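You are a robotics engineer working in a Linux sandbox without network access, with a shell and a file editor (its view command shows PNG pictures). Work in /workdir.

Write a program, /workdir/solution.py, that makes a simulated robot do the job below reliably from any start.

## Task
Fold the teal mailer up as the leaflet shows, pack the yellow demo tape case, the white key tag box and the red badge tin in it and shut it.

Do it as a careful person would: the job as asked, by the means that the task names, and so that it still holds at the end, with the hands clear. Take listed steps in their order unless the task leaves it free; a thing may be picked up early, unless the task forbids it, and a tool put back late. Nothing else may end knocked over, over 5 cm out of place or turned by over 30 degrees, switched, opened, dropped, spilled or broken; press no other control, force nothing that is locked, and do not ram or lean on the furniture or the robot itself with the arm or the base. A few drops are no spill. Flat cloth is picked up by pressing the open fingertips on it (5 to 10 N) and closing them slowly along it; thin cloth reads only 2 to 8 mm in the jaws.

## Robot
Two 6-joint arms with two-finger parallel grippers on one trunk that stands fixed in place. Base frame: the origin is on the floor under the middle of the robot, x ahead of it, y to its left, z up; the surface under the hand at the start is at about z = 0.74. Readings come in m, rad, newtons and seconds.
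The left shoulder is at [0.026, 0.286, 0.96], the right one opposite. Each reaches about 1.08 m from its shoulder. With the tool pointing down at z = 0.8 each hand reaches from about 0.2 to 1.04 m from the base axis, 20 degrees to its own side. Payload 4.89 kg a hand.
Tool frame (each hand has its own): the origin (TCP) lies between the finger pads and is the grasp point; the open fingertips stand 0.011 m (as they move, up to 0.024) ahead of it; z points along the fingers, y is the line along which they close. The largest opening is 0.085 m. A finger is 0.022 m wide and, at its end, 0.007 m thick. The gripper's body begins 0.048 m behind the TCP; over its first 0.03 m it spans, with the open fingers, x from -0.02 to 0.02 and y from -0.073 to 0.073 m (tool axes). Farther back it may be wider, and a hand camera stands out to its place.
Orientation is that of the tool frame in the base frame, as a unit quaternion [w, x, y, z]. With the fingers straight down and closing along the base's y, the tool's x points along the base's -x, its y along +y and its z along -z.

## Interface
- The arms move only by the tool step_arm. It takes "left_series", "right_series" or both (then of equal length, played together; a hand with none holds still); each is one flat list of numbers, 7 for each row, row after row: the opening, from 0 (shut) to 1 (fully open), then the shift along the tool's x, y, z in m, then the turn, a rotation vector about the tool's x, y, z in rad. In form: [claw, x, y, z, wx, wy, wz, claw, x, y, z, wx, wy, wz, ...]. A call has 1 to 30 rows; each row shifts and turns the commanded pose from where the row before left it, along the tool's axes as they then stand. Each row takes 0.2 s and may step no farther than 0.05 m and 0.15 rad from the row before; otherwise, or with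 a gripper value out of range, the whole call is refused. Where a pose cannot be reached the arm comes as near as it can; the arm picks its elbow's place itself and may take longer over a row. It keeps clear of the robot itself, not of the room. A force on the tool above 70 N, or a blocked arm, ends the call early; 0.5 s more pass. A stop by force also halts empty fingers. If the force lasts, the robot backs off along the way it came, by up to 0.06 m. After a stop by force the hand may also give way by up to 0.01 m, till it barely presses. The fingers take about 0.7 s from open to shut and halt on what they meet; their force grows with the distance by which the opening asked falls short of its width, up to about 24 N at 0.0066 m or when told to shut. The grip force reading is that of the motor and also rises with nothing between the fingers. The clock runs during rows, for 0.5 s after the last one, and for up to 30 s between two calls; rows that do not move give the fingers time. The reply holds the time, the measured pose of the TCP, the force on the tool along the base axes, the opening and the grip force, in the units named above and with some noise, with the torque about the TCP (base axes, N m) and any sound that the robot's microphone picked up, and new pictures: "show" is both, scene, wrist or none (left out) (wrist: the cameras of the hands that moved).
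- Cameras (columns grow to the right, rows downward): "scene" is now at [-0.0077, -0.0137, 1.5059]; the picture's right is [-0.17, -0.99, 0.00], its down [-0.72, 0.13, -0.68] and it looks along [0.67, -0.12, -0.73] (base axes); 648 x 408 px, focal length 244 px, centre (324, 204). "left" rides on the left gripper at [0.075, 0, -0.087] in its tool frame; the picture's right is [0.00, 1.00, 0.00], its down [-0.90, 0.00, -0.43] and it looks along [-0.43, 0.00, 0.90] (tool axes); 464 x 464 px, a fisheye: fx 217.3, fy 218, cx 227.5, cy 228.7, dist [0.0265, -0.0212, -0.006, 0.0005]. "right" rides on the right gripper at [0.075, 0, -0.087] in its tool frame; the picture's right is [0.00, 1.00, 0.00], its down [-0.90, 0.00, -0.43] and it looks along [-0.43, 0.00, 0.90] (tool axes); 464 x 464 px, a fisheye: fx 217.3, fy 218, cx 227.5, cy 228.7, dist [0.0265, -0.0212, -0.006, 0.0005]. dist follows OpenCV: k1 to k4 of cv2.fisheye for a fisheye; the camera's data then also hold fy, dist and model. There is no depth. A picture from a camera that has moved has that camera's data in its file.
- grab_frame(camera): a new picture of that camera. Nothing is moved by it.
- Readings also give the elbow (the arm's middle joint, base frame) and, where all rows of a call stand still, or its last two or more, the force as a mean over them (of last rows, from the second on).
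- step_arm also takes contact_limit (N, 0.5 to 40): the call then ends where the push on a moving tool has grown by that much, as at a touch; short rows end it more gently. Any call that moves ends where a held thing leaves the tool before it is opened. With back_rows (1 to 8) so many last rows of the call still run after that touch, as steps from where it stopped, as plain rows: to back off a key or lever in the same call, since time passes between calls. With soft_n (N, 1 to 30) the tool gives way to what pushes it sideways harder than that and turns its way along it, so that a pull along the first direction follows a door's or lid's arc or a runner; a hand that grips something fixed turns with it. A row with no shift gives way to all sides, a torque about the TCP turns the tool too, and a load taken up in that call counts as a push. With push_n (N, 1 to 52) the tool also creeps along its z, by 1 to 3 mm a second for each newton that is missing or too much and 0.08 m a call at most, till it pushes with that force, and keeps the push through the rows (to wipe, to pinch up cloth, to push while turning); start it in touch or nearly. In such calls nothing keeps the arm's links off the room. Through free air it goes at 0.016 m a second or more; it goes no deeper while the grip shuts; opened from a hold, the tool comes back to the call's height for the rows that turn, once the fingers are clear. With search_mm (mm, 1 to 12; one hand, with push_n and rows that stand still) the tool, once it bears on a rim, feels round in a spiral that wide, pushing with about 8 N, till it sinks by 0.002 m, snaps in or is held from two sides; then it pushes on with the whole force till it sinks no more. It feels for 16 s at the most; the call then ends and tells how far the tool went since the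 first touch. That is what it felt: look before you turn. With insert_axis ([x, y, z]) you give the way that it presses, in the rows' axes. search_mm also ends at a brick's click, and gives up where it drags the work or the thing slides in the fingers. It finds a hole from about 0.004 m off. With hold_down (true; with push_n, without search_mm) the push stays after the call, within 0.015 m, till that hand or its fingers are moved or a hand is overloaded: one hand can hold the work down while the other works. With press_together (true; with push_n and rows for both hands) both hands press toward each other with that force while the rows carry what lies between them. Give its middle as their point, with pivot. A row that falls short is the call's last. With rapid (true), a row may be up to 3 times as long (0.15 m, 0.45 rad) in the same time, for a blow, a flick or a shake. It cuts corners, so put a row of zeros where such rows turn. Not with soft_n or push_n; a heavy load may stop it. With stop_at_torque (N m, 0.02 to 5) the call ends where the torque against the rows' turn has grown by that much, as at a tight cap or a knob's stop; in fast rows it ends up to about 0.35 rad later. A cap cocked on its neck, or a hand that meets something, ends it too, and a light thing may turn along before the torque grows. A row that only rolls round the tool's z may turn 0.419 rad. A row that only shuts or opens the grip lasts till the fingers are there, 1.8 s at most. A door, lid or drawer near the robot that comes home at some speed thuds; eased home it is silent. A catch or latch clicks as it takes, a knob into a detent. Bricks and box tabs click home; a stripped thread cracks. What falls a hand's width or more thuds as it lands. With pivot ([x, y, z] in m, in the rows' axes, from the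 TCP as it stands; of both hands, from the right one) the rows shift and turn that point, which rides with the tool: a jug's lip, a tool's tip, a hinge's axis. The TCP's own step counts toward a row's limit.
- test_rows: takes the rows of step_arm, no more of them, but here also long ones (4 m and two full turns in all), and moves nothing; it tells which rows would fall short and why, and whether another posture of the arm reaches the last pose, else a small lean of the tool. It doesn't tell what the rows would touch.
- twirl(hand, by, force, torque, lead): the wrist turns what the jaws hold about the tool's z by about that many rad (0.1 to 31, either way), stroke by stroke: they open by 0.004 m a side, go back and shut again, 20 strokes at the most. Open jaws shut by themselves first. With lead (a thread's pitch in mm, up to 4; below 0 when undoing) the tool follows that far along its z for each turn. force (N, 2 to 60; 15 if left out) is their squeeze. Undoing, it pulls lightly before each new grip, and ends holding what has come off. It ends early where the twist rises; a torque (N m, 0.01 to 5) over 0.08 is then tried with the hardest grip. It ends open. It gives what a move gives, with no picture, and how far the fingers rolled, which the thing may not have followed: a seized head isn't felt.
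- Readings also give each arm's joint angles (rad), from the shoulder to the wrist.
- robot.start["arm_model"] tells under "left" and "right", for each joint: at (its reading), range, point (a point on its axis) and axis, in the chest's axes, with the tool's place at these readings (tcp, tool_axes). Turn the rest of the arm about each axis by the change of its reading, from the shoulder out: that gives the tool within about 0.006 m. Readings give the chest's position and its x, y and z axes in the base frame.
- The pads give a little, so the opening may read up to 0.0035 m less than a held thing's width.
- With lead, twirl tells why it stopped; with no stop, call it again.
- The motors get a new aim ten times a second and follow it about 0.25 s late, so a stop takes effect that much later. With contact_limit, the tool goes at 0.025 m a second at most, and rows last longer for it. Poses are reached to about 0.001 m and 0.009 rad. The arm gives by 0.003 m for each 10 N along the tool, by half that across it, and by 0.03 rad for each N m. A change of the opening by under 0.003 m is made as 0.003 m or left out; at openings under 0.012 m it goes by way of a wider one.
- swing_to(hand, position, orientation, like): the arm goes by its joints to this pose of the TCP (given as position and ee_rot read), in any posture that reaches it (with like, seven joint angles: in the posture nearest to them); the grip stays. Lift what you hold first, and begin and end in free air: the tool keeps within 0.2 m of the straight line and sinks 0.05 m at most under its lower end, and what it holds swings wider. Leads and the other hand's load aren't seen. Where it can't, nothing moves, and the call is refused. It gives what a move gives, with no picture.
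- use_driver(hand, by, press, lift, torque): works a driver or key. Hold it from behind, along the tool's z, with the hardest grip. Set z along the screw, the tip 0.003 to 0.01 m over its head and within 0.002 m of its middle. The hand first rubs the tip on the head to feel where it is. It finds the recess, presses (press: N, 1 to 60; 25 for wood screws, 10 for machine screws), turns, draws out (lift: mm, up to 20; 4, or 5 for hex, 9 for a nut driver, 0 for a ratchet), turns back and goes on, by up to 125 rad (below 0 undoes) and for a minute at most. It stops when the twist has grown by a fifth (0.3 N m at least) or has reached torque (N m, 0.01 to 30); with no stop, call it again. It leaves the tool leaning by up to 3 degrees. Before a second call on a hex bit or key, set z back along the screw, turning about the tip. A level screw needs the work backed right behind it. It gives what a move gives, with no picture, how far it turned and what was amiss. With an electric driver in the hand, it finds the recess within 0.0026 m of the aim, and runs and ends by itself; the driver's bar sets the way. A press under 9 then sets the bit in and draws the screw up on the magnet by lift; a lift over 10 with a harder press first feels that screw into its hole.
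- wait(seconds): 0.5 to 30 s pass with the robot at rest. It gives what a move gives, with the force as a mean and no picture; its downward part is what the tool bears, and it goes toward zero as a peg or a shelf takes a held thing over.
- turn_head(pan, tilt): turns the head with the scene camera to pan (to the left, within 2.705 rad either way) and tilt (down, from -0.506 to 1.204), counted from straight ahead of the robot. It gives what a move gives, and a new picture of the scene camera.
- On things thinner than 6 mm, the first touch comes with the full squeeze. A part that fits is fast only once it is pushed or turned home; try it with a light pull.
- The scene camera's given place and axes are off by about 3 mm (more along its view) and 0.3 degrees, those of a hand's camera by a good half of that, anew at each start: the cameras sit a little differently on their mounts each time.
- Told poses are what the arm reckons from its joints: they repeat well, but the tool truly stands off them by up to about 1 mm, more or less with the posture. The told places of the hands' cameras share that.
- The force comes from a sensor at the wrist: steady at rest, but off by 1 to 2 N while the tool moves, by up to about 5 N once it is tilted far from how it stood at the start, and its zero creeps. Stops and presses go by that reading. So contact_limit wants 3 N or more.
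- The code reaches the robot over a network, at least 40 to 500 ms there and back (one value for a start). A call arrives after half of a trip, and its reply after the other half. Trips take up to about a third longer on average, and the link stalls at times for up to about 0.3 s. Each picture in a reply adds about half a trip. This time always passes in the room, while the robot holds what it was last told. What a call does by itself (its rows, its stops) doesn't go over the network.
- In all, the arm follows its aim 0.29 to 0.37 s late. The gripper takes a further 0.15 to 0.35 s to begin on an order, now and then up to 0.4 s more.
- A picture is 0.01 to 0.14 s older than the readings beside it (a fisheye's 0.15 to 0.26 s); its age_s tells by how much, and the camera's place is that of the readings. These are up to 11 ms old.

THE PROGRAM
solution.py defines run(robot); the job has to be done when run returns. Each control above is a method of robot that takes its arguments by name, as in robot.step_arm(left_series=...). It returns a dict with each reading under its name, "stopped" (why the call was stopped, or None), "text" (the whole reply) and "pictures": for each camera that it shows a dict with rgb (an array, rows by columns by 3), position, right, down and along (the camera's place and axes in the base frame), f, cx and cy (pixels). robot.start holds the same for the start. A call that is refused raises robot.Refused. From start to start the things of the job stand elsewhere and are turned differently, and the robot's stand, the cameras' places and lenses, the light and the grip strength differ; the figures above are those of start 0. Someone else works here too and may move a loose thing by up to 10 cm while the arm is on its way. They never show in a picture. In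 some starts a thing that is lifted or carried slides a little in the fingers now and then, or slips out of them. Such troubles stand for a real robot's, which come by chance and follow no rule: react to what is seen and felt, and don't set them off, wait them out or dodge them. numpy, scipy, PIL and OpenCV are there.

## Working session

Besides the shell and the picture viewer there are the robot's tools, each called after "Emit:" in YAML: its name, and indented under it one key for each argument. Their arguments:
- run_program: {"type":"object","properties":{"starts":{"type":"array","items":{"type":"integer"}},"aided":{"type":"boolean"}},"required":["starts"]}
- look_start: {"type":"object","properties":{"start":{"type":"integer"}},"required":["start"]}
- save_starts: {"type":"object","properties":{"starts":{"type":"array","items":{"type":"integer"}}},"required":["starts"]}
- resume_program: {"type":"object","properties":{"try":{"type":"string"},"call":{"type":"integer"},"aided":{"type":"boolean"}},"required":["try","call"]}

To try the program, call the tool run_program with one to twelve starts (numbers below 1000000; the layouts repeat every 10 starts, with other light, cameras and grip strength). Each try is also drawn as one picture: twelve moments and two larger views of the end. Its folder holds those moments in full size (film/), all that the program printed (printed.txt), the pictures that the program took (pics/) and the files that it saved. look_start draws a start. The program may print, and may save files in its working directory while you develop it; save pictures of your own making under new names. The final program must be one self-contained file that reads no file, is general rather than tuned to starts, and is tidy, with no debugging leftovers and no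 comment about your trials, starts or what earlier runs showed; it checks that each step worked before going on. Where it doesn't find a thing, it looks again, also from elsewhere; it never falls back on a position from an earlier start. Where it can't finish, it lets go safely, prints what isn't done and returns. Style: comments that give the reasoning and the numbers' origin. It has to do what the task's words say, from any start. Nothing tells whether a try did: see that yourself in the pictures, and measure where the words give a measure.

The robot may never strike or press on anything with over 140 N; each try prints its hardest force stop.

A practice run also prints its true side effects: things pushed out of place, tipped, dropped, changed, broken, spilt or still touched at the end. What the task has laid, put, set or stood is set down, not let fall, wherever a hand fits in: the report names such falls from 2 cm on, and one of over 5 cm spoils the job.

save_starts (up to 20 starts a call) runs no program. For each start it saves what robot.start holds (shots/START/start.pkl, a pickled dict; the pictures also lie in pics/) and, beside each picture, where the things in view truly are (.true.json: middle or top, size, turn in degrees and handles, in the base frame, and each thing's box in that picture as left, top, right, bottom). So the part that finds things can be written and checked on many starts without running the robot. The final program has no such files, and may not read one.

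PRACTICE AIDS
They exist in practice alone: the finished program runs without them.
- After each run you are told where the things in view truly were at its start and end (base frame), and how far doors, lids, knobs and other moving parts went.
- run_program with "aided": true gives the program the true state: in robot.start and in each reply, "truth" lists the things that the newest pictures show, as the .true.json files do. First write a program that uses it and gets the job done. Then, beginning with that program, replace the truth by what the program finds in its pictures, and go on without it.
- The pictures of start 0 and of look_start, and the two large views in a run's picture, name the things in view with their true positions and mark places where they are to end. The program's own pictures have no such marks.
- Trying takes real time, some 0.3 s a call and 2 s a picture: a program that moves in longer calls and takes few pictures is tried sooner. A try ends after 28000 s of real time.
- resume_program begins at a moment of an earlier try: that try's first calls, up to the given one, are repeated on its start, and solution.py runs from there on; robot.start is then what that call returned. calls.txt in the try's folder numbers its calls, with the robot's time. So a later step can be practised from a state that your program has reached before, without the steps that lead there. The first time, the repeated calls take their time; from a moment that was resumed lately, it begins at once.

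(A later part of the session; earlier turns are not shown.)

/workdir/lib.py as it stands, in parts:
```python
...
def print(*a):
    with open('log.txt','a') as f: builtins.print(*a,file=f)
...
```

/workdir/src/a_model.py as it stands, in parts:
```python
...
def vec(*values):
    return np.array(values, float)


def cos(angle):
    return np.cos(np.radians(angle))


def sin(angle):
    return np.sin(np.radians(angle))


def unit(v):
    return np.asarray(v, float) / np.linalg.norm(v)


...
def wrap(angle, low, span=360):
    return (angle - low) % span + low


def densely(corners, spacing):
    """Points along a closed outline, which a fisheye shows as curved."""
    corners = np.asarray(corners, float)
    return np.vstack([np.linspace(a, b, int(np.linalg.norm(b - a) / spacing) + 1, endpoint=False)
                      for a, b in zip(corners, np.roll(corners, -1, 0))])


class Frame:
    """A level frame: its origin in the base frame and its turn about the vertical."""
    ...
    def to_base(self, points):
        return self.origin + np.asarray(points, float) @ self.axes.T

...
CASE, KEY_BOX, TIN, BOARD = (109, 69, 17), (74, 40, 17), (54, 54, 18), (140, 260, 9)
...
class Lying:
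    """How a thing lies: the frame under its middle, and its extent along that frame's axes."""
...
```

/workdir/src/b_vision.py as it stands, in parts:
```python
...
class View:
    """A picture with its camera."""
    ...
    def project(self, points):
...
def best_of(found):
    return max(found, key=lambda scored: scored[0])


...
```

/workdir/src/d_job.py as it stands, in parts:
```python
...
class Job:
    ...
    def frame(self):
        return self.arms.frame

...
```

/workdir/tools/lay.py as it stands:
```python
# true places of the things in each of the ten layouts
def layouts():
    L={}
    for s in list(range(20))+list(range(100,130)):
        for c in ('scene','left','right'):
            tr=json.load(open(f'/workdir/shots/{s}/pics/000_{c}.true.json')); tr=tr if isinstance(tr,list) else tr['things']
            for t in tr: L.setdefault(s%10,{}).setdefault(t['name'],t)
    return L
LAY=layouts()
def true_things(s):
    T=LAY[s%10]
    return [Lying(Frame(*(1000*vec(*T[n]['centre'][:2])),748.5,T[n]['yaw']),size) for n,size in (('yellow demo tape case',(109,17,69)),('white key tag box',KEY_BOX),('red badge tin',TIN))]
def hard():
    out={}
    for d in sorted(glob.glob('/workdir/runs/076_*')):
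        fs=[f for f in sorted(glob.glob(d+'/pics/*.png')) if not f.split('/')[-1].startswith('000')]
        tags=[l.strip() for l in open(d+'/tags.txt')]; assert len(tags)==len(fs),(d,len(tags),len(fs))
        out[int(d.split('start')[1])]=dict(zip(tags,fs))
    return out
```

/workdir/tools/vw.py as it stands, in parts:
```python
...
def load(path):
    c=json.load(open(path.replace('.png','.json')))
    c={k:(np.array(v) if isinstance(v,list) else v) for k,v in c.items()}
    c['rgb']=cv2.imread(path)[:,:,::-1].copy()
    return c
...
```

View /workdir/pics/s.png

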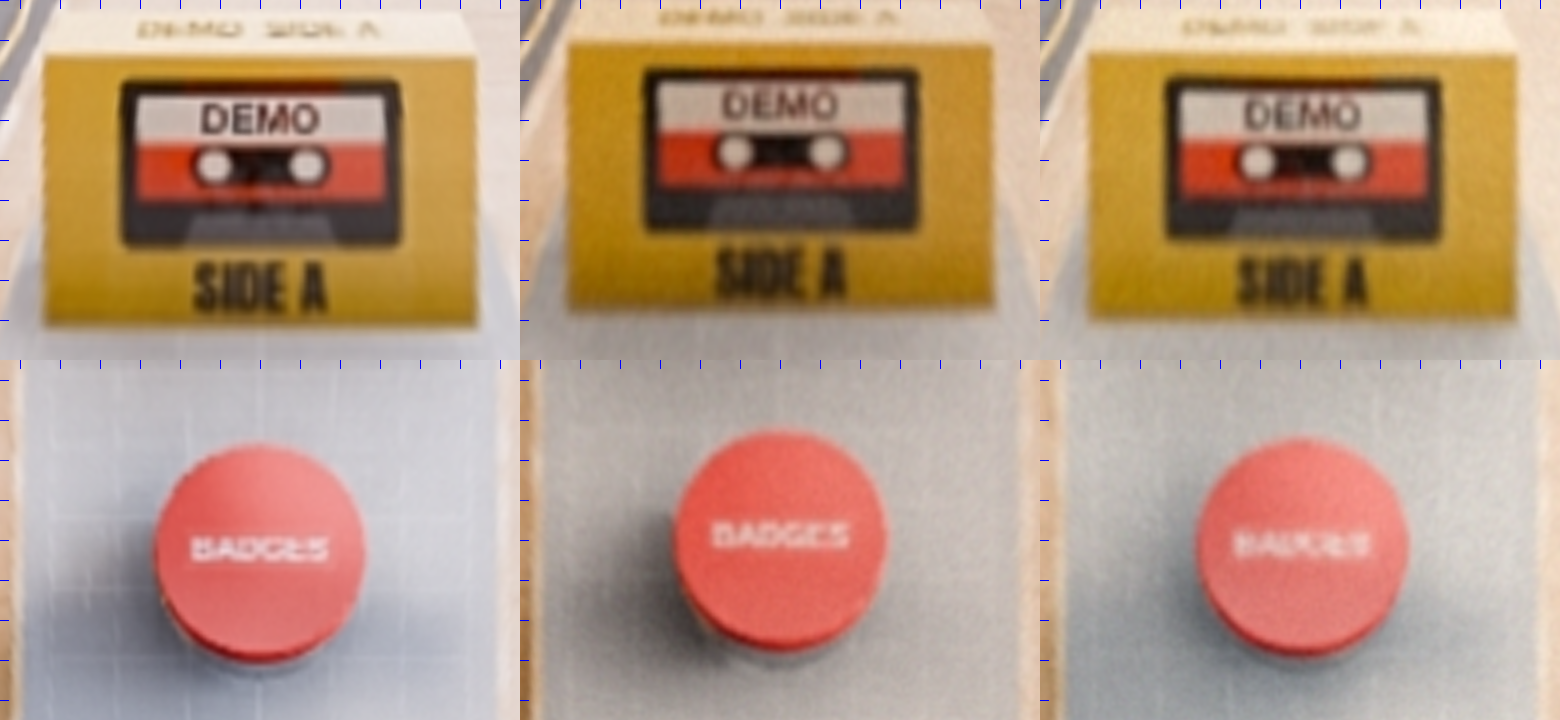

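```bash
cd /workdir && cat > tools/new_det.py <<'E'
import functools
P=dict(c=2.0,top=1.5,sig=3,low=0.3,piece=12,col=0.25,teal=0.5)
WAYS=12
def _edges(self):
    if getattr(self,'_e',None) is None:
        gx, gy = (cv2.Sobel(self.rgb, -1, dx, 1 - dx, scale=1 / 8) for dx in (1, 0))
        usual = cv2.GaussianBlur(np.sqrt((gx ** 2 + gy ** 2).sum(2)), (0, 0), P['sig']) + P['c']
        maps = []
        x, y = np.meshgrid(*[np.arange(-4, 5)] * 2)
        for a in np.arange(WAYS) * 180 / WAYS:
            c, s = float(cos(a)), float(sin(a))
            line = np.exp(-((x * c + y * s) / 3) ** 2 - ((y * c - x * s) / 0.5) ** 2)
            across = cv2.filter2D(gy * c - gx * s, -1, line / line.sum())
            maps.append(np.clip((np.linalg.norm(across, axis=2) / usual - P['low']) / (P['top'] - P['low']), 0, 1))
        self._e = {0: np.array(maps)}
    return self._e
def edges(view, slack):
    e=_edges(view)
    if slack not in e:
        k=cv2.getStructuringElement(cv2.MORPH_ELLIPSE,(2*slack+1,)*2)
        e[slack]=np.array([cv2.GaussianBlur(cv2.dilate(m,k),(0,0),slack/2) for m in e[0]])
    return e[slack]
def at(maps, pixels, index=None):
    h,w=maps.shape[-2:]
    x,y=np.clip(np.rint(pixels[...,0]),0,w-1).astype(int),np.clip(np.rint(pixels[...,1]),0,h-1).astype(int)
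    return maps[y,x] if index is None else maps[index,y,x]

class Body:
    def __init__(s,size,rnd=False,spacing=None):
        spacing=spacing or P['piece']
        s.size=size; a,b,h=size[0]/2,size[1]/2,size[2]; E=[]
        ring=[vec(a*cos(t),a*sin(t),0) for t in range(0,360,20)] if rnd else [vec(-a,-b,0),vec(a,-b,0),vec(a,b,0),vec(-a,b,0)]
        up=vec(0,0,1); 
        for i,p in enumerate(ring):
            q,o=ring[(i+1)%len(ring)],ring[i-1]; n,m=unit(np.cross(q-p,up)),unit(np.cross(p-o,up))
            L=[(p+h*up,q+h*up,up,up),(p,q,n,n)]+([] if rnd else [(p,p+h*up,n,m)])
            for A,B,n1,n2 in L:
                k=max(1,round(np.linalg.norm(B-A)/spacing))
                E+=[(A+(B-A)*(j+.5)/k,(B-A)/k,n1,n2) for j in range(k)]
        s.mid,s.way,s.n1,s.n2=np.array(E).transpose(1,0,2)
        s.spots=np.array([p*f+h*up for p in densely(ring,25) for f in (0.75,)])
        s.round=rnd
def rotate(points,yaws):
    c,s=cos(yaws)[:,None],sin(yaws)[:,None]; x,y,z=points.T
    return np.stack([c*x-s*y,s*x+c*y,z+0*c],-1)
def view_score(view,body,places,slack,colour):
    """places: (n,4) x,y,z,yaw"""
    yaw=places[:,3]; mid=places[:,None,:3]+rotate(body.mid,yaw); eye=view.place-mid
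    seen=np.maximum((rotate(body.n1,yaw)*eye).sum(-1),(rotate(body.n2,yaw)*eye).sum(-1))>0
    px=view.project(mid); way=view.project(mid+rotate(body.way,yaw))-px
    w=np.hypot(way[...,0],way[...,1])*seen
    idx=np.rint(np.arctan2(way[...,1],way[...,0])*WAYS/np.pi).astype(int)%WAYS
    e=(at(edges(view,slack),px,idx)*w).sum(1)/w.sum(1)
    sp=view.project(places[:,None,:3]+rotate(body.spots,yaw))
    return e, at(colour,sp).mean(1), at(np.maximum(view.teal,0),sp).mean(1)
def soft_yellow(r,g,b):
    wood = (g > np.percentile(g, 60)) & (r > b + 12) & (r < 250)
    hue = np.median((g - b)[wood]) / max(5, np.median((r - g)[wood])) if wood.any() else 1
    return np.float32((g - b > (hue + 0.2) * (r - g) + 5 + 1.5 * np.maximum(r - 248, 0)) & (r > g - 2))
def soft_red(r,g,b): return np.clip((r-g-1.5*np.abs(g-b)-5)/25,0,1)
def soft_white(r,g,b):
    return np.clip(1.5-(np.maximum(np.maximum(r,g),b)-np.minimum(np.minimum(r,g),b))/30,0,1)*np.clip((g-np.percentile(g,70))/20+1,0,1)
NEI=np.array(list(itertools.product((-1,0,1),(-1,0,1),(0,),(-1,0,1))))
class Thing:
    def __init__(s,name,colour,sizes,rnd=False):
        s.name,s.colour,s.sizes,s.rnd=name,colour,sizes,rnd
    def score(s,views,body,places,mm,cols):
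        out=[]
        for v,c in zip(views,cols):
            slack=int(round(mm*v.lens['f']/np.linalg.norm(v.place-places[:,:3].mean(0))))
            e,col,teal=view_score(v,body,places,slack,c); out.append(e+P['col']*col-P['teal']*teal)
        return np.mean(out,0)
    def search(s,views,area,reach,avoid=None,sizes=None):
        cols=[s.colour(*cv2.split(v.rgb)) for v in views]; found=[]
        for size in sizes or s.sizes:
            body=Body(size,s.rnd); coarse=Body(size,s.rnd,22)
            us,vs=(np.arange(-r,r+1,6) for r in reach)
            xy=area.to_base(np.array(list(itertools.product(us,vs,[0]))))
            yaws=[0] if s.rnd else range(0,180,10)
            places=np.vstack([np.c_[xy,np.full(len(xy),y)] for y in yaws]); step=vec(6,6,0,10*(not s.rnd))
            for i,mm in enumerate((5,3,2,1)):
                if avoid is not None: places=places[np.linalg.norm(places[:,:2]-avoid[:2],axis=1)>25]
                sc=s.score(views,body if i else coarse,places,mm,cols); o=np.argsort(-sc)
                best=sc[o[0]],Lying(Frame(*places[o[0]]),size)
                step=step/2; places=np.unique((places[o[:(200,60,20,1)[i]],None]+NEI*step).reshape(-1,4),axis=0)
            found.append(best)
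        return best_of(found)
NEW=(Thing('case',soft_yellow,[(109,17,69),CASE]),Thing('key',soft_white,[KEY_BOX,(74,17,40)]),Thing('tin',soft_red,[TIN],True))
def err(l,t,k):
    return np.r_[l.frame.origin[:2]-t.frame.origin[:2], 0 if k==2 else wrap(l.frame.yaw-t.frame.yaw,-90,180)]
E
cat > /tmp/a.py <<'E'
exec(open('/workdir/tools/dv.py').read()); exec(open('/workdir/tools/lay.py').read()); exec(open('/workdir/tools/new_det.py').read())
import time
H=hard()
for s in (71,74,109,132,153,106):
    for k,th in enumerate(NEW):
        t=true_things(s)[k]; views=[View(load(H[s][x])) for x in (f'{k} A',f'{k} B','scene')]
        area=Frame(*t.frame.origin+(17,-11,0),-90); t0=time.time()
        q,l=th.search(views,area,(150,150)); dt=time.time()-t0
        fq,fl=th.search(views,area,(150,150),avoid=t.frame.origin)
        pl=np.array([[*l.frame.origin,l.frame.yaw]]); b=Body(l.size,th.rnd)
        print(s,th.name,'%.2f'%q,err(l,t,k),l.size==t.size,'| false %.2f'%fq,err(fl,t,k),fl.size,'|',' '.join('%.2f/%.1f'%tuple(x[0] for x in view_score(v,b,pl,1,th.colour(*cv2.split(v.rgb)))[:2]) for v in views),'%.1fs'%dt)
E
python3 /tmp/a.py
```

```text
71 case 0.80 [-1.8 -1.2  0. ] True | false 0.62 [-2.5 25.  -2.5] (109, 17, 69) | 0.76/1.0 0.69/0.9 0.85/0.8 3.2s
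71 key 0.81 [-1.  -0.5 -0.2] True | false 0.73 [-21.2  71.5  31. ] (74, 40, 17) | 0.66/1.0 0.98/1.0 0.52/0.6 2.4s
71 tin 0.97 [-0.2 -0.5  0. ] True | false 0.47 [86.8 -4.2  0. ] (54, 54, 18) | 0.89/1.0 0.89/1.0 0.70/1.0 0.5s
74 case 0.85 [-1.8 -0.5 -1.2] True | false 0.60 [-3.2 25.   0. ] (109, 17, 69) | 0.91/0.5 0.80/0.0 0.89/0.5 3.7s
74 key 0.98 [-1.8 -2.   1.5] True | false 0.66 [ 60.5 -12.5 -68.5] (74, 17, 40) | 0.92/1.0 0.96/1.0 0.74/1.0 2.5s
74 tin 0.78 [-2.5  1.   0. ] True | false 0.49 [-4.8 25.   0. ] (54, 54, 18) | 0.70/0.5 0.83/1.0 0.54/0.8 0.4s
109 case 0.57 [ 45.5 144.2  86.5] False | false 0.57 [ 45.5 144.2  86.5] (109, 69, 17) | 0.69/0.0 0.69/0.0 0.65/0.1 3.5s
109 key 1.01 [ 3.5 -2.8  0.5] True | false 0.66 [129.5 -32.7  29.2] (74, 17, 40) | 0.80/1.0 0.99/1.0 0.74/0.8 2.7s
109 tin 0.66 [ 3.5 -1.2  0. ] True | false 0.53 [-114.2  -47.8    0. ] (54, 54, 18) | 0.59/0.5 0.70/0.5 0.50/0.3 0.4s
132 case 0.86 [-0.2 10.8  0. ] True | false 0.71 [-1.  27.2 -1.2] (109, 17, 69) | 0.63/1.0 0.61/1.0 0.76/1.0 3.8s
132 key 0.81 [-1.   4.8  4.5] True | false 0.63 [-4.8 46.   5.8] (74, 40, 17) | 0.42/1.0 0.71/1.0 0.79/1.0 2.4s
132 tin 0.99 [-1.  4.  0.] True | false 0.44 [87.5 -5.   0. ] (54, 54, 18) | 0.89/1.0 0.93/1.0 0.74/1.0 0.5s
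153 case 0.89 [-4.  -2.8  1.5] True | false 0.71 [-4.8 26.5  0.2] (109, 17, 69) | 0.73/0.8 0.73/1.0 0.56/1.0 3.5s
153 key 0.91 [-3.2 -4.2  1.5] True | false 0.63 [-20.5 -15.5 -83.5] (74, 40, 17) | 0.75/1.0 0.97/1.0 0.44/1.0 2.4s
153 tin 0.97 [-3.2 -2.8  0. ] True | false 0.47 [26.   2.5  0. ] (54, 54, 18) | 0.92/1.0 0.96/1.0 0.63/1.0 0.5s
106 case 0.77 [-1.8  0.2 -1.2] True | false 0.64 [-0.2 25.8 -1.2] (109, 17, 69) | 0.79/0.9 0.59/1.0 0.62/0.8 2.9s
106 key 0.87 [-1.8 -1.2  1.8] True | false 0.60 [-6.2 24.2 -9.5] (74, 40, 17) | 0.82/1.0 0.96/1.0 0.60/0.3 2.3s
106 tin 0.96 [-1.8 -0.5  0. ] True | false 0.48 [ 95.8 116.5   0. ] (54, 54, 18) | 0.86/1.0 0.98/1.0 0.62/1.0 0.4s
```

```bash
cd /workdir && ls && wc -l src/*.py tools/*.py && cat build.sh
```

```text
__pycache__
bak
build.sh
dry.py
dry2.py
geo.py
kin.py
lib.py
pics
resume.sh
runs
shots
solution.py
src
start0
steps.py
t1.py
t2.py
t3.py
t4.py
t5.py
t6.py
t7.py
t8.py
tail_data.py
tail_survey.py
tools
   169 src/a_model.py
   335 src/b_vision.py
   248 src/c_motion.py
   830 src/d_job.py
   133 src/z_dev.py
    23 tools/data_tail.py
    37 tools/dv.py
     5 tools/ed.py
    19 tools/lay.py
    32 tools/lid_tail.py
    90 tools/new_det.py
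    24 tools/sheet.py
    24 tools/slip_tail.py
    15 tools/tables.py
    15 tools/tr.py
    26 tools/vw.py
  2025 total
#!/bin/bash
# build.sh            final file;  build.sh dev [tail.py]   with logging (and a dev_steps override)
cd /workdir; cat src/a_model.py src/b_vision.py src/c_motion.py src/d_job.py > solution.py
[ "$1" = dev ] && cat src/z_dev.py $2 >> solution.py
python3 -m py_compile solution.py && wc -l solution.py
```

```bash
cd /workdir && cat src/b_vision.py
```

```text
# ------------------------------------------------------------------------------------------------------ seeing

class View:
    """A picture with its camera."""

    def __init__(self, picture):
        self.lens = picture
        self.place = 1000 * vec(*picture['position'])
        self.axes = np.array([picture['right'], picture['down'], picture['along']], float)
        self.rgb = cv2.GaussianBlur(np.asarray(picture['rgb'], np.float32), (0, 0), 0.7)
        r, g, b = cv2.split(self.rgb)
        # In any light the card's green exceeds its red by 25 levels or more, and in deep shade by a third of the
        # green; on wood, mat and robot it does so by 5 at most. The map runs from +1 (card) to -1 (something else).
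        excess = g - r - 0.5 * np.maximum(np.abs(b - g) - 6, 0)
        self.teal = np.clip((excess / np.clip(g / 70, 0.35, 1) - 14) / 10, -1, 1)
        # The black hands and the fisheye's rim hide what is behind them, and so count neither way.
        hidden = (self.rgb.max(2) < np.where(np.abs(r - b) < 18, 85, 55)) & (self.teal < -0.5)
        self.known = 1 - cv2.dilate(hidden.astype(np.float32), np.ones((3, 3)))
        self.teal *= self.known

    def project(self, points):
        x, y, z = np.moveaxis((points - self.place) @ self.axes.T, -1, 0)
        radius = np.maximum(np.hypot(x, y), 1e-6)
        off_axis = np.arctan2(radius, z)
        if self.lens.get('model') == 'fisheye':
            within = np.minimum(off_axis, 1.2)     # the polynomial holds only inside the picture
            bent = off_axis * (1 + sum(k * within ** (2 * i + 2) for i, k in enumerate(self.lens['dist'])))
        else:
            bent = np.tan(np.minimum(off_axis, 1.45))
        return np.stack([self.lens['cx'] + self.lens['f'] * bent * x / radius,
                         self.lens['cy'] + self.lens.get('fy', self.lens['f']) * bent * y / radius], -1)

    def plan(self, image, frame, reach, grain):
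        """The image as seen from straight above on the frame's level: rows along v, columns along u."""
        u, v = np.meshgrid(*(np.arange(-round(r / grain), round(r / grain) + 1) * grain for r in reach))
        pixels = self.project(frame.to_base(np.stack([u, v, 0 * u], -1))).astype(np.float32)
        return cv2.remap(image, pixels, None, cv2.INTER_LINEAR)

    def mailer_cover(self, frame, faces):
        """The pixels that the mailer would cover."""
        cover = np.zeros(self.teal.shape, np.uint8)
        eye = frame.from_base(self.place)
        for outline, normal in faces:
            near_face = outline + normal * np.sign(normal @ (eye - outline[0])) * CARD / 2
            cv2.fillPoly(cover, [np.int32(16 * self.project(frame.to_base(near_face)))], 1, shift=4)
        return cover

    def solid_cover(self, points):
        """The pixels that a convex body would cover."""
        hull = cv2.convexHull(np.int32(16 * self.project(points)))
        return cv2.fillConvexPoly(np.zeros(self.teal.shape, np.uint8), hull, 1, shift=4)

    def disregard(self, lying):
        """Lets the pixels of this thing, with 8 mm round it, count neither for the card nor against it."""
        hidden = self.solid_cover(Lying(lying.frame, vec(*lying.size) + (16, 16, 8)).corners()) & (self.teal < 0)
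        self.known, self.teal = self.known * (1 - hidden), self.teal * (1 - hidden)


def total(image, cover):
    return cv2.mean(image, cover)[0] * cv2.countNonZero(cover)


def climb(score, start, steps, halvings=5):
    """The nearest maximum of score, by trying a step along each axis and halving the steps."""
    best, height, steps = vec(*start), score(vec(*start)), vec(*steps)
    for _ in range(halvings):
        for _ in range(20):
            before = height
            for step in np.vstack([np.diag(steps), -np.diag(steps)]):
                if step.any() and (there := score(best + step)) > height:
                    best, height = best + step, there
            if height == before:
                break
        steps /= 2
    return best, height


def best_of(found):
    return max(found, key=lambda scored: scored[0])


def peak(scores, frame, grain):
    """The highest score of a plan and the frame at its place."""
    _, height, _, (column, row) = cv2.minMaxLoc(scores)
    rows, columns = scores.shape
    return height, frame.moved((column - columns // 2) * grain, (row - rows // 2) * grain)


def search_shape(seen, middle, grain, outlines, yaws):
    """The frame in which these outlines cover most of what a plan shows."""
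    half, found = int(np.linalg.norm(np.vstack(outlines)[:, :2], axis=1).max() / grain) + 1, []
    for yaw in yaws:
        shape = np.zeros((2 * half + 1, 2 * half + 1), np.float32)
        for outline in outlines:
            cv2.fillPoly(shape, [np.int32(np.round((outline @ turn(yaw).T)[:, :2] / grain + half))], 1)
        height, frame = peak(cv2.filter2D(seen, -1, shape, borderType=cv2.BORDER_CONSTANT), middle, grain)
        found.append((height / shape.sum(), frame.moved(0, 0, yaw=yaw)))
    return best_of(found)[1]


def search_blank(views, level):
    """Roughly where the flat blank lies, anywhere in reach and at any turn."""
    grain, middle = 6, Frame(750, 0, level, 0)
    seen = sum(view.plan(view.teal, middle, (480, 750), grain) for view in views)
    return search_shape(seen, middle, grain, list(OUTLINES.values()), range(-180, 180, 4))


def mailer_score(views, frame, folds):
    faces = mailer_faces(folds)
    return sum(total(view.teal, view.mailer_cover(frame, faces)) for view in views)


def mailer_match(views, frame, folds):
    """How much of the card in view, on and close round the mailer's outline, agrees with it: 0 to 1."""
    faces, both, either = mailer_faces(folds), 0, 200    # a few pixels prove nothing
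    for view in views:
        cover = view.mailer_cover(frame, faces)
        teal = (view.teal > 0) & (cv2.dilate(cover, np.ones((25, 25))) > 0)
        cover = (cover > 0) & (view.known > 0)
        both, either = both + np.sum(teal & cover), either + np.sum(teal | cover)
    return both / either


def fit_mailer(views, frame, folds, loose=(), free=(1, 1, 1)):
    """Moves the mailer, as far as u, v and turn are free, and bends its loose creases till it covers the card best.

    A panel that lies in front of other card leaves no mark on the outline. So each degree by which a crease
    departs from its expected angle has to be paid for with a pixel of evidence."""
    def apply(x):
        return frame.moved(x[0], x[1], 0, x[2]), {**folds, **{name: folds[name] + by for name, by in zip(loose, x[3:])}}

    def score(x):
        return mailer_score(views, *apply(x)) - np.abs(x[3:]).sum()

    steps = [*vec(8, 8, 3) * free] + [8] * len(loose)
    best, _ = climb(score, np.zeros(len(steps)), steps)
    # A crease that has not folded at all is too far from its expected angle to be found by climbing.
    for axis, name in enumerate(loose, 3):
        jump = max((np.r_[best[:axis], angle - folds[name], best[axis + 1:]] for angle in range(0, 100, 10)), key=score)
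        if score(jump) > score(best):
            best, _ = climb(score, jump, steps)
    return apply(best)


def search_mailer(views, frame, folds):
    """Roughly where the mailer is, if it has been moved by up to 12 cm and turned by up to 30 degrees."""
    shifts, faces = range(-120, 121, 20), mailer_faces(folds)
    return max((frame.moved(u, v, 0, yaw) for u, v, yaw in itertools.product(shifts, shifts, range(-24, 25, 12))),
               key=lambda there: sum(total(view.teal, view.mailer_cover(there, faces)) for view in views))


def find_table_edge(view, level):
    """A frame on the table's near edge with v pointing onto the table, or None.

    The camera has to be over the table, so that the top is seen straight against the darker floor."""
    grain, found = 1.5, []
    light = np.log(view.rgb[..., 1] + 10)
    usable = cv2.erode(np.float32(view.teal < 0), np.ones((7, 7)))
    for yaw in np.arange(-98, -81.9, 0.5):
        middle = Frame(view.place[0] - 150, view.place[1], level, yaw)
        plan, valid = (view.plan(image, middle, (330, 160), grain) for image in (light, usable))
        # Each column has one vote at most: the top is lighter than the floor by 30 % or more.
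        beyond, before = np.roll(plan, -2, 0), np.roll(plan, 2, 0)
        is_top = beyond > np.percentile(plan, 90) - 0.3
        step = np.clip((beyond - before) / 0.3, 0, 1) * is_top * (valid > 0.99)
        votes = cv2.GaussianBlur(step[3:-3].sum(1, keepdims=True), (1, 0), 0, sigmaY=1.5) * grain
        found.append(peak(votes, middle, grain))
    length, frame = best_of(found)
    return frame if length > 150 else None


def patch(image, width, height, du=0, dv=0):
    """The mean of a plan over a rectangle that stands off from each pixel by (du, dv); all in pixels."""
    mean = cv2.blur(image, (int(width) | 1, int(height) | 1))
    return np.roll(mean, (-round(dv), -round(du)), (0, 1))


def rims(plan, size, grain, band, skirt=(0, 0)):
    """The plan's means just inside and just outside a rectangle centred on each pixel.

    The sides come in the order -u, -v, +u, +v. The skirt is how far a box's side faces show beyond its top."""
    a, b, band = size[0] / grain, size[1] / grain, band / grain
    inside, outside = [], []
    for sign in (-1, 1):
        for means, (du, dv) in ((inside, (-band, -band)), (outside, band + np.maximum(sign * vec(*skirt), 0) / grain)):
            means.append(patch(plan, band, 0.8 * b, du=sign * (a / 2 + du)))
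            means.append(patch(plan, 0.8 * a, band, dv=sign * (b / 2 + dv)))
    return np.array(inside), np.array(outside)


def find_board(view, near):
    """The order board under the frame `near`: a grey mat that is bluer than the table round it. Or None.

    Things may hide its far end, so only its near two thirds are matched."""
    grain, part, found = 2, (BOARD[0], 170), []
    r, _, b = cv2.split(view.rgb)
    grey = np.where(view.teal < 0, np.clip((b - r) / (b + r + 20), -0.14, 0.05), -0.14)
    for yaw in range(-8, 9, 2):
        middle = near.moved(0, -40, BOARD[2], yaw)
        inside, outside = rims(view.plan(grey, middle, (170, 220), grain), part, grain, 7)
        steps = np.clip(inside - outside, 0, 0.1)[:3]
        found.append(peak(np.cbrt(steps.prod(0))[50:-50, 45:-45], middle, grain))
    height, frame = best_of(found)
    return Lying(frame.moved(0, (BOARD[1] - part[1]) / 2, -BOARD[2]), BOARD) if height > 0.015 else None


class Coloured:
    """A thing that is found by its colour.

    bodies maps each extent that it can lie with to the points that span its coloured part; fill is the share
    of that part that labels and glare leave coloured."""

    def __init__(self, name, colour, bodies, fill):
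        self.name, self.colour, self.bodies, self.fill = name, colour, bodies, fill

    def mask(self, view):
        """Without specks and lines, such as the fringes of other things, or leads."""
        return cv2.morphologyEx(np.float32(self.colour(*cv2.split(view.rgb))), cv2.MORPH_OPEN, np.ones((3, 3)))

    def cover(self, view, lying):
        return view.solid_cover(lying.frame.to_base(self.bodies[lying.size]))

    def fit(self, views, lying):
        gains = [np.where(self.mask(view), 1, -0.3 * view.known).astype(np.float32) for view in views]

        def moved(x):
            return Lying(lying.frame.moved(x[0], x[1], 0, x[2]), lying.size)

        def score(x):
            return sum(total(gain, self.cover(view, moved(x))) for view, gain in zip(views, gains))

        x, height = max((climb(score, (0, 0, yaw), (6, 6, 6)) for yaw in (0, -12, 12)), key=lambda f: f[1])
        return height, moved(x)

    def certainty(self, views, lying):
        """1 where the outline is filled with the colour, and none of it lies just outside."""
        within = around = room = 0
        for view in views:
            mask, cover = self.mask(view), self.cover(view, lying)
            rim = max(5, int(np.sqrt(cover.sum()) / 2))
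            within += np.sum(mask * cv2.dilate(cover, np.ones((3, 3))))
            around += np.sum(mask * cv2.dilate(cover, np.ones((rim, rim))))
            room += np.sum(cover * (0.7 + 0.3 * view.known))    # what is dark may be a finger, but also a mat
        return within / (max(around, self.fill * room) + 20)     # a few pixels prove nothing

    def search(self, views, area, reach):
        """Where the thing is, its outline has the colour at each of its heights and in each view."""
        grain, masks, found = 3, [self.mask(view) for view in views], []
        for size, body in self.bodies.items():
            seen = sum(view.plan(mask, area.moved(0, 0, height), reach, grain)
                       for view, mask in zip(views, masks) for height in np.linspace(body[0, 2], size[2], 5))
            seen -= cv2.GaussianBlur(seen, (0, 0), 50 / grain)      # wide patches, such as the floor, don't count
            rough = search_shape(seen, area, grain, [body[body[:, 2] == size[2]]], range(-90, 90, 6))
            found.append(self.fit(views, Lying(rough, size)))
        _, lying = best_of(found)
        return self.certainty(views, lying), lying

    def refine(self, views, lying):
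        """The last view decides; the others settle what cannot be seen in it."""
        _, lying = self.fit(views, lying)
        return self.certainty(views[-1:], lying), lying


def yellow(r, g, b):
    """Glare pales the case almost to the table's tone, so it is told by its hue against that of the wood."""
    wood = (g > np.percentile(g, 60)) & (r > b + 12) & (r < 250)
    hue = np.median((g - b)[wood]) / max(5, np.median((r - g)[wood])) if wood.any() else 1
    overexposed = 1.5 * np.maximum(r - 248, 0)      # red is cut off first, which turns wood yellow
    return (g - b > (hue + 0.2) * (r - g) + 5 + overexposed) & (r > g - 2)


def red(r, g, b):
    """Even in glare the tin's lid scores 38 by this measure; table and board score 10 at most."""
    return r - g - 1.5 * np.abs(g - b) > 25


def prism(outline, bottom, top):
    return np.array([(x, y, z) for z in (bottom, top) for x, y in outline])


def block(length, width, height):
    return prism(densely(vec((-1, -1), (1, -1), (1, 1), (-1, 1)) * (length, width) / 2, 30), 0, height)


class White:
    """The key box. White is hard to tell from a bright table, so it is found by the look of its top."""
    name = 'white key tag box'

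    @staticmethod
    def scores(plan, size, grain, skirt):
        """How much a rectangle round each pixel looks like that top: 0.7 or more if it is that top.

        It has a step on every side, within them an even, colourless and bright margin, and dark lettering."""
        inside, outside = rims(plan, size, grain, 2.5, skirt)
        white, contrast = inside.mean(0), np.linalg.norm(inside - outside, axis=-1) / 45
        steps = np.where(contrast < 1, np.sqrt(contrast), 1 + 0.3 * np.log(np.maximum(contrast, 1))).mean(0)
        allowed = np.maximum(contrast.min(0), 1)    # what stands out clearly may be shaded or tinted more
        uneven = np.linalg.norm(inside - white, axis=-1).mean(0) / 45
        tinted = np.clip(white.max(-1) - white.min(-1) - 18, 0, None) / 30
        dull = np.clip(outside[..., 2].mean(0) + 12 - white[..., 2], 0, None) / 30
        lettering = np.clip((white - patch(plan, 36 / grain, 6 / grain))[..., 1] / 15, 0, 1)
        return steps - (uneven + tinted) / allowed - dull + 0.2 * lettering - 0.32

    def scan(self, view, lying, reach, grain, yaws, sides=True):
        found, size, cut = [], lying.size, int(60 / grain)
        for yaw in yaws:
            top = lying.frame.moved(0, 0, size[2], yaw)
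            eye = top.from_base(view.place)
            skirt = sides * np.clip(eye[:2] * size[2] / (eye[2] + size[2]), -15, 15)
            scores = self.scores(view.plan(view.rgb, top, (reach + 60, reach + 60), grain), size, grain, skirt)
            score, frame = peak(scores[cut:-cut, cut:-cut], top, grain)
            found.append((score, Lying(frame.moved(0, 0, -size[2]), size)))
        return best_of(found)

    def search(self, views, area, reach):
        on_side = KEY_BOX[0], KEY_BOX[2], KEY_BOX[1]
        found = []
        for view, (size, doubt) in itertools.product(views, ((KEY_BOX, 0), (on_side, 0.15))):
            rough = self.scan(view, Lying(area, size), max(reach), 2.5, range(-90, 90, 7), sides=False)[1]
            score, lying = self.refine([view], rough)
            found.append((score - doubt, lying))
        return best_of(found)

    def refine(self, views, lying):
        return self.scan(views[-1], lying, 10, 0.5, range(-7, 8))


# The case stands on its edge, or lies flat after a fall. Only the tin's lid, its upper half, is red.
THINGS = (Coloured('yellow demo tape case', yellow,
                   {size: block(*size) for size in (CASE, (CASE[0], CASE[2], CASE[1]))}, fill=0.45),
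          White(),
          Coloured('red badge tin', red,
                   {TIN: prism([TIN[0] / 2 * vec(cos(a), sin(a)) for a in range(0, 360, 15)], TIN[2] / 2, TIN[2])},
                   fill=0.75))
```

```bash
cd /workdir && cat tools/new_det.py && cat /tmp/a.py && cat tools/lay.py tools/dv.py
```

```text
import functools
P=dict(c=2.0,top=1.5,sig=3,low=0.3,piece=12,col=0.25,teal=0.5)
WAYS=12
def _edges(self):
    if getattr(self,'_e',None) is None:
        gx, gy = (cv2.Sobel(self.rgb, -1, dx, 1 - dx, scale=1 / 8) for dx in (1, 0))
        usual = cv2.GaussianBlur(np.sqrt((gx ** 2 + gy ** 2).sum(2)), (0, 0), P['sig']) + P['c']
        maps = []
        x, y = np.meshgrid(*[np.arange(-4, 5)] * 2)
        for a in np.arange(WAYS) * 180 / WAYS:
            c, s = float(cos(a)), float(sin(a))
            line = np.exp(-((x * c + y * s) / 3) ** 2 - ((y * c - x * s) / 0.5) ** 2)
            across = cv2.filter2D(gy * c - gx * s, -1, line / line.sum())
            maps.append(np.clip((np.linalg.norm(across, axis=2) / usual - P['low']) / (P['top'] - P['low']), 0, 1))
        self._e = {0: np.array(maps)}
    return self._e
def edges(view, slack):
    e=_edges(view)
    if slack not in e:
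        k=cv2.getStructuringElement(cv2.MORPH_ELLIPSE,(2*slack+1,)*2)
        e[slack]=np.array([cv2.GaussianBlur(cv2.dilate(m,k),(0,0),slack/2) for m in e[0]])
    return e[slack]
def at(maps, pixels, index=None):
    h,w=maps.shape[-2:]
    x,y=np.clip(np.rint(pixels[...,0]),0,w-1).astype(int),np.clip(np.rint(pixels[...,1]),0,h-1).astype(int)
    return maps[y,x] if index is None else maps[index,y,x]

class Body:
    def __init__(s,size,rnd=False,spacing=None):
        spacing=spacing or P['piece']
        s.size=size; a,b,h=size[0]/2,size[1]/2,size[2]; E=[]
        ring=[vec(a*cos(t),a*sin(t),0) for t in range(0,360,20)] if rnd else [vec(-a,-b,0),vec(a,-b,0),vec(a,b,0),vec(-a,b,0)]
        up=vec(0,0,1); 
        for i,p in enumerate(ring):
            q,o=ring[(i+1)%len(ring)],ring[i-1]; n,m=unit(np.cross(q-p,up)),unit(np.cross(p-o,up))
            L=[(p+h*up,q+h*up,up,up),(p,q,n,n)]+([] if rnd else [(p,p+h*up,n,m)])
            for A,B,n1,n2 in L:
                k=max(1,round(np.linalg.norm(B-A)/spacing))
                E+=[(A+(B-A)*(j+.5)/k,(B-A)/k,n1,n2) for j in range(k)]
        s.mid,s.way,s.n1,s.n2=np.array(E).transpose(1,0,2)
        s.spots=np.array([p*f+h*up for p in densely(ring,25) for f in (0.75,)])
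        s.round=rnd
def rotate(points,yaws):
    c,s=cos(yaws)[:,None],sin(yaws)[:,None]; x,y,z=points.T
    return np.stack([c*x-s*y,s*x+c*y,z+0*c],-1)
def view_score(view,body,places,slack,colour):
    """places: (n,4) x,y,z,yaw"""
    yaw=places[:,3]; mid=places[:,None,:3]+rotate(body.mid,yaw); eye=view.place-mid
    seen=np.maximum((rotate(body.n1,yaw)*eye).sum(-1),(rotate(body.n2,yaw)*eye).sum(-1))>0
    px=view.project(mid); way=view.project(mid+rotate(body.way,yaw))-px
    w=np.hypot(way[...,0],way[...,1])*seen
    idx=np.rint(np.arctan2(way[...,1],way[...,0])*WAYS/np.pi).astype(int)%WAYS
    e=(at(edges(view,slack),px,idx)*w).sum(1)/w.sum(1)
    sp=view.project(places[:,None,:3]+rotate(body.spots,yaw))
    return e, at(colour,sp).mean(1), at(np.maximum(view.teal,0),sp).mean(1)
def soft_yellow(r,g,b):
    wood = (g > np.percentile(g, 60)) & (r > b + 12) & (r < 250)
    hue = np.median((g - b)[wood]) / max(5, np.median((r - g)[wood])) if wood.any() else 1
    return np.float32((g - b > (hue + 0.2) * (r - g) + 5 + 1.5 * np.maximum(r - 248, 0)) & (r > g - 2))
def soft_red(r,g,b): return np.clip((r-g-1.5*np.abs(g-b)-5)/25,0,1)
def soft_white(r,g,b):
    return np.clip(1.5-(np.maximum(np.maximum(r,g),b)-np.minimum(np.minimum(r,g),b))/30,0,1)*np.clip((g-np.percentile(g,70))/20+1,0,1)
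NEI=np.array(list(itertools.product((-1,0,1),(-1,0,1),(0,),(-1,0,1))))
class Thing:
    def __init__(s,name,colour,sizes,rnd=False):
        s.name,s.colour,s.sizes,s.rnd=name,colour,sizes,rnd
    def score(s,views,body,places,mm,cols):
        out=[]
        for v,c in zip(views,cols):
            slack=int(round(mm*v.lens['f']/np.linalg.norm(v.place-places[:,:3].mean(0))))
            e,col,teal=view_score(v,body,places,slack,c); out.append(e+P['col']*col-P['teal']*teal)
        return np.mean(out,0)
    def search(s,views,area,reach,avoid=None,sizes=None):
        cols=[s.colour(*cv2.split(v.rgb)) for v in views]; found=[]
        for size in sizes or s.sizes:
            body=Body(size,s.rnd); coarse=Body(size,s.rnd,22)
            us,vs=(np.arange(-r,r+1,6) for r in reach)
            xy=area.to_base(np.array(list(itertools.product(us,vs,[0]))))
            yaws=[0] if s.rnd else range(0,180,10)
            places=np.vstack([np.c_[xy,np.full(len(xy),y)] for y in yaws]); step=vec(6,6,0,10*(not s.rnd))
            for i,mm in enumerate((5,3,2,1)):
                if avoid is not None: places=places[np.linalg.norm(places[:,:2]-avoid[:2],axis=1)>25]
                sc=s.score(views,body if i else coarse,places,mm,cols); o=np.argsort(-sc)
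                best=sc[o[0]],Lying(Frame(*places[o[0]]),size)
                step=step/2; places=np.unique((places[o[:(200,60,20,1)[i]],None]+NEI*step).reshape(-1,4),axis=0)
            found.append(best)
        return best_of(found)
NEW=(Thing('case',soft_yellow,[(109,17,69),CASE]),Thing('key',soft_white,[KEY_BOX,(74,17,40)]),Thing('tin',soft_red,[TIN],True))
def err(l,t,k):
    return np.r_[l.frame.origin[:2]-t.frame.origin[:2], 0 if k==2 else wrap(l.frame.yaw-t.frame.yaw,-90,180)]
exec(open('/workdir/tools/dv.py').read()); exec(open('/workdir/tools/lay.py').read()); exec(open('/workdir/tools/new_det.py').read())
import time
H=hard()
for s in (71,74,109,132,153,106):
    for k,th in enumerate(NEW):
        t=true_things(s)[k]; views=[View(load(H[s][x])) for x in (f'{k} A',f'{k} B','scene')]
        area=Frame(*t.frame.origin+(17,-11,0),-90); t0=time.time()
        q,l=th.search(views,area,(150,150)); dt=time.time()-t0
        fq,fl=th.search(views,area,(150,150),avoid=t.frame.origin)
        pl=np.array([[*l.frame.origin,l.frame.yaw]]); b=Body(l.size,th.rnd)
        print(s,th.name,'%.2f'%q,err(l,t,k),l.size==t.size,'| false %.2f'%fq,err(fl,t,k),fl.size,'|',' '.join('%.2f/%.1f'%tuple(x[0] for x in view_score(v,b,pl,1,th.colour(*cv2.split(v.rgb)))[:2]) for v in views),'%.1fs'%dt)
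# true places of the things in each of the ten layouts
def layouts():
    L={}
    for s in list(range(20))+list(range(100,130)):
        for c in ('scene','left','right'):
            tr=json.load(open(f'/workdir/shots/{s}/pics/000_{c}.true.json')); tr=tr if isinstance(tr,list) else tr['things']
            for t in tr: L.setdefault(s%10,{}).setdefault(t['name'],t)
    return L
LAY=layouts()
def true_things(s):
    T=LAY[s%10]
    return [Lying(Frame(*(1000*vec(*T[n]['centre'][:2])),748.5,T[n]['yaw']),size) for n,size in (('yellow demo tape case',(109,17,69)),('white key tag box',KEY_BOX),('red badge tin',TIN))]
def hard():
    out={}
    for d in sorted(glob.glob('/workdir/runs/076_*')):
        fs=[f for f in sorted(glob.glob(d+'/pics/*.png')) if not f.split('/')[-1].startswith('000')]
        tags=[l.strip() for l in open(d+'/tags.txt')]; assert len(tags)==len(fs),(d,len(tags),len(fs))
        out[int(d.split('start')[1])]=dict(zip(tags,fs))
    return out
import sys,glob,re,json; sys.path.insert(0,'/workdir/tools')
exec(open('/workdir/src/a_model.py').read()+open('/workdir/src/b_vision.py').read())
from vw import load,save
np.set_printoptions(precision=1,suppress=True,linewidth=200)
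def V(run,n):
    f=sorted(glob.glob(f'/workdir/runs/{run}*/pics/{n:03d}_*.png'))[-1]; return View(load(f))
def outline(im,cover,col):
    cv2.drawContours(im,cv2.findContours(np.uint8(cover),cv2.RETR_LIST,1)[0],-1,col,1)
def crop(v,im,P,r=70,k=3):
    c=np.int32(v.project(np.array(P,float))); im=np.pad(im,((300,300),(300,300),(0,0)))
    c=np.clip(c,-200,660)
    return cv2.resize(im[c[1]+300-r:c[1]+300+r,c[0]+300-r:c[0]+300+r],None,fx=k,fy=k,interpolation=cv2.INTER_NEAREST)
def grid(T,n,p='/workdir/pics/s.png'):
    T=list(T)
    while len(T)%n: T.append(T[0]*0)
    save(p,np.vstack([np.hstack(T[i:i+n]) for i in range(0,len(T),n)]))
def dataset():
    out=[]
    for d in sorted(glob.glob('/workdir/runs/044_*')):
        fs=sorted(glob.glob(d+'/pics/*.png'))[3:]; T=json.loads(open(d+'/truth.txt').readlines()[-1])['T']
        L=[Lying(Frame(*(1000*vec(*T[th.name]['centre'][:2])),749,T[th.name]['yaw']),size) for th,size in zip(THINGS,((109,17,69),KEY_BOX,TIN))]
        b=T['order board']; m=T['teal mailer']
        out.append(dict(name=d[-2:],views=[View(load(f)) for f in fs],true=L,board=Frame(*(1000*vec(*b['centre'][:2])),740,b['yaw']),blank=Frame(*(1000*vec(*m['centre'][:2])),740,m['yaw'])))
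    return out
def shots(run):
    """(call, View, true frame, true folds) of every grab of an aided dev run"""
    d=glob.glob(f'/workdir/runs/{run}*')[0]; fs=[f for f in sorted(glob.glob(d+'/pics/*.png')) if not f.split('/')[-1].startswith('000')]
    out=[]
    for l,f in zip(open(d+'/truth.txt'),fs):
        j=json.loads(l); T=j['T']; m=T['teal mailer']
        folds={n.replace('teal mailer ','').replace('lid wing','wing').replace('tuck flap','flap'):t['now'] for n,t in T.items() if 'now' in t}
        out.append((j['n'],f,Frame(*(1000*vec(*m['centre'][:2])),740,m['yaw']),folds,T))
    return out
def overlay(v,frame,folds,col=(255,0,255),im=None):
    im=np.uint8(v.rgb).copy() if im is None else im; outline(im,v.mailer_cover(frame,mailer_faces(folds)),col); return im
def tealmap(v):
    return np.uint8(np.dstack([128-127*v.teal,128+127*v.teal,128+0*v.teal]))
```

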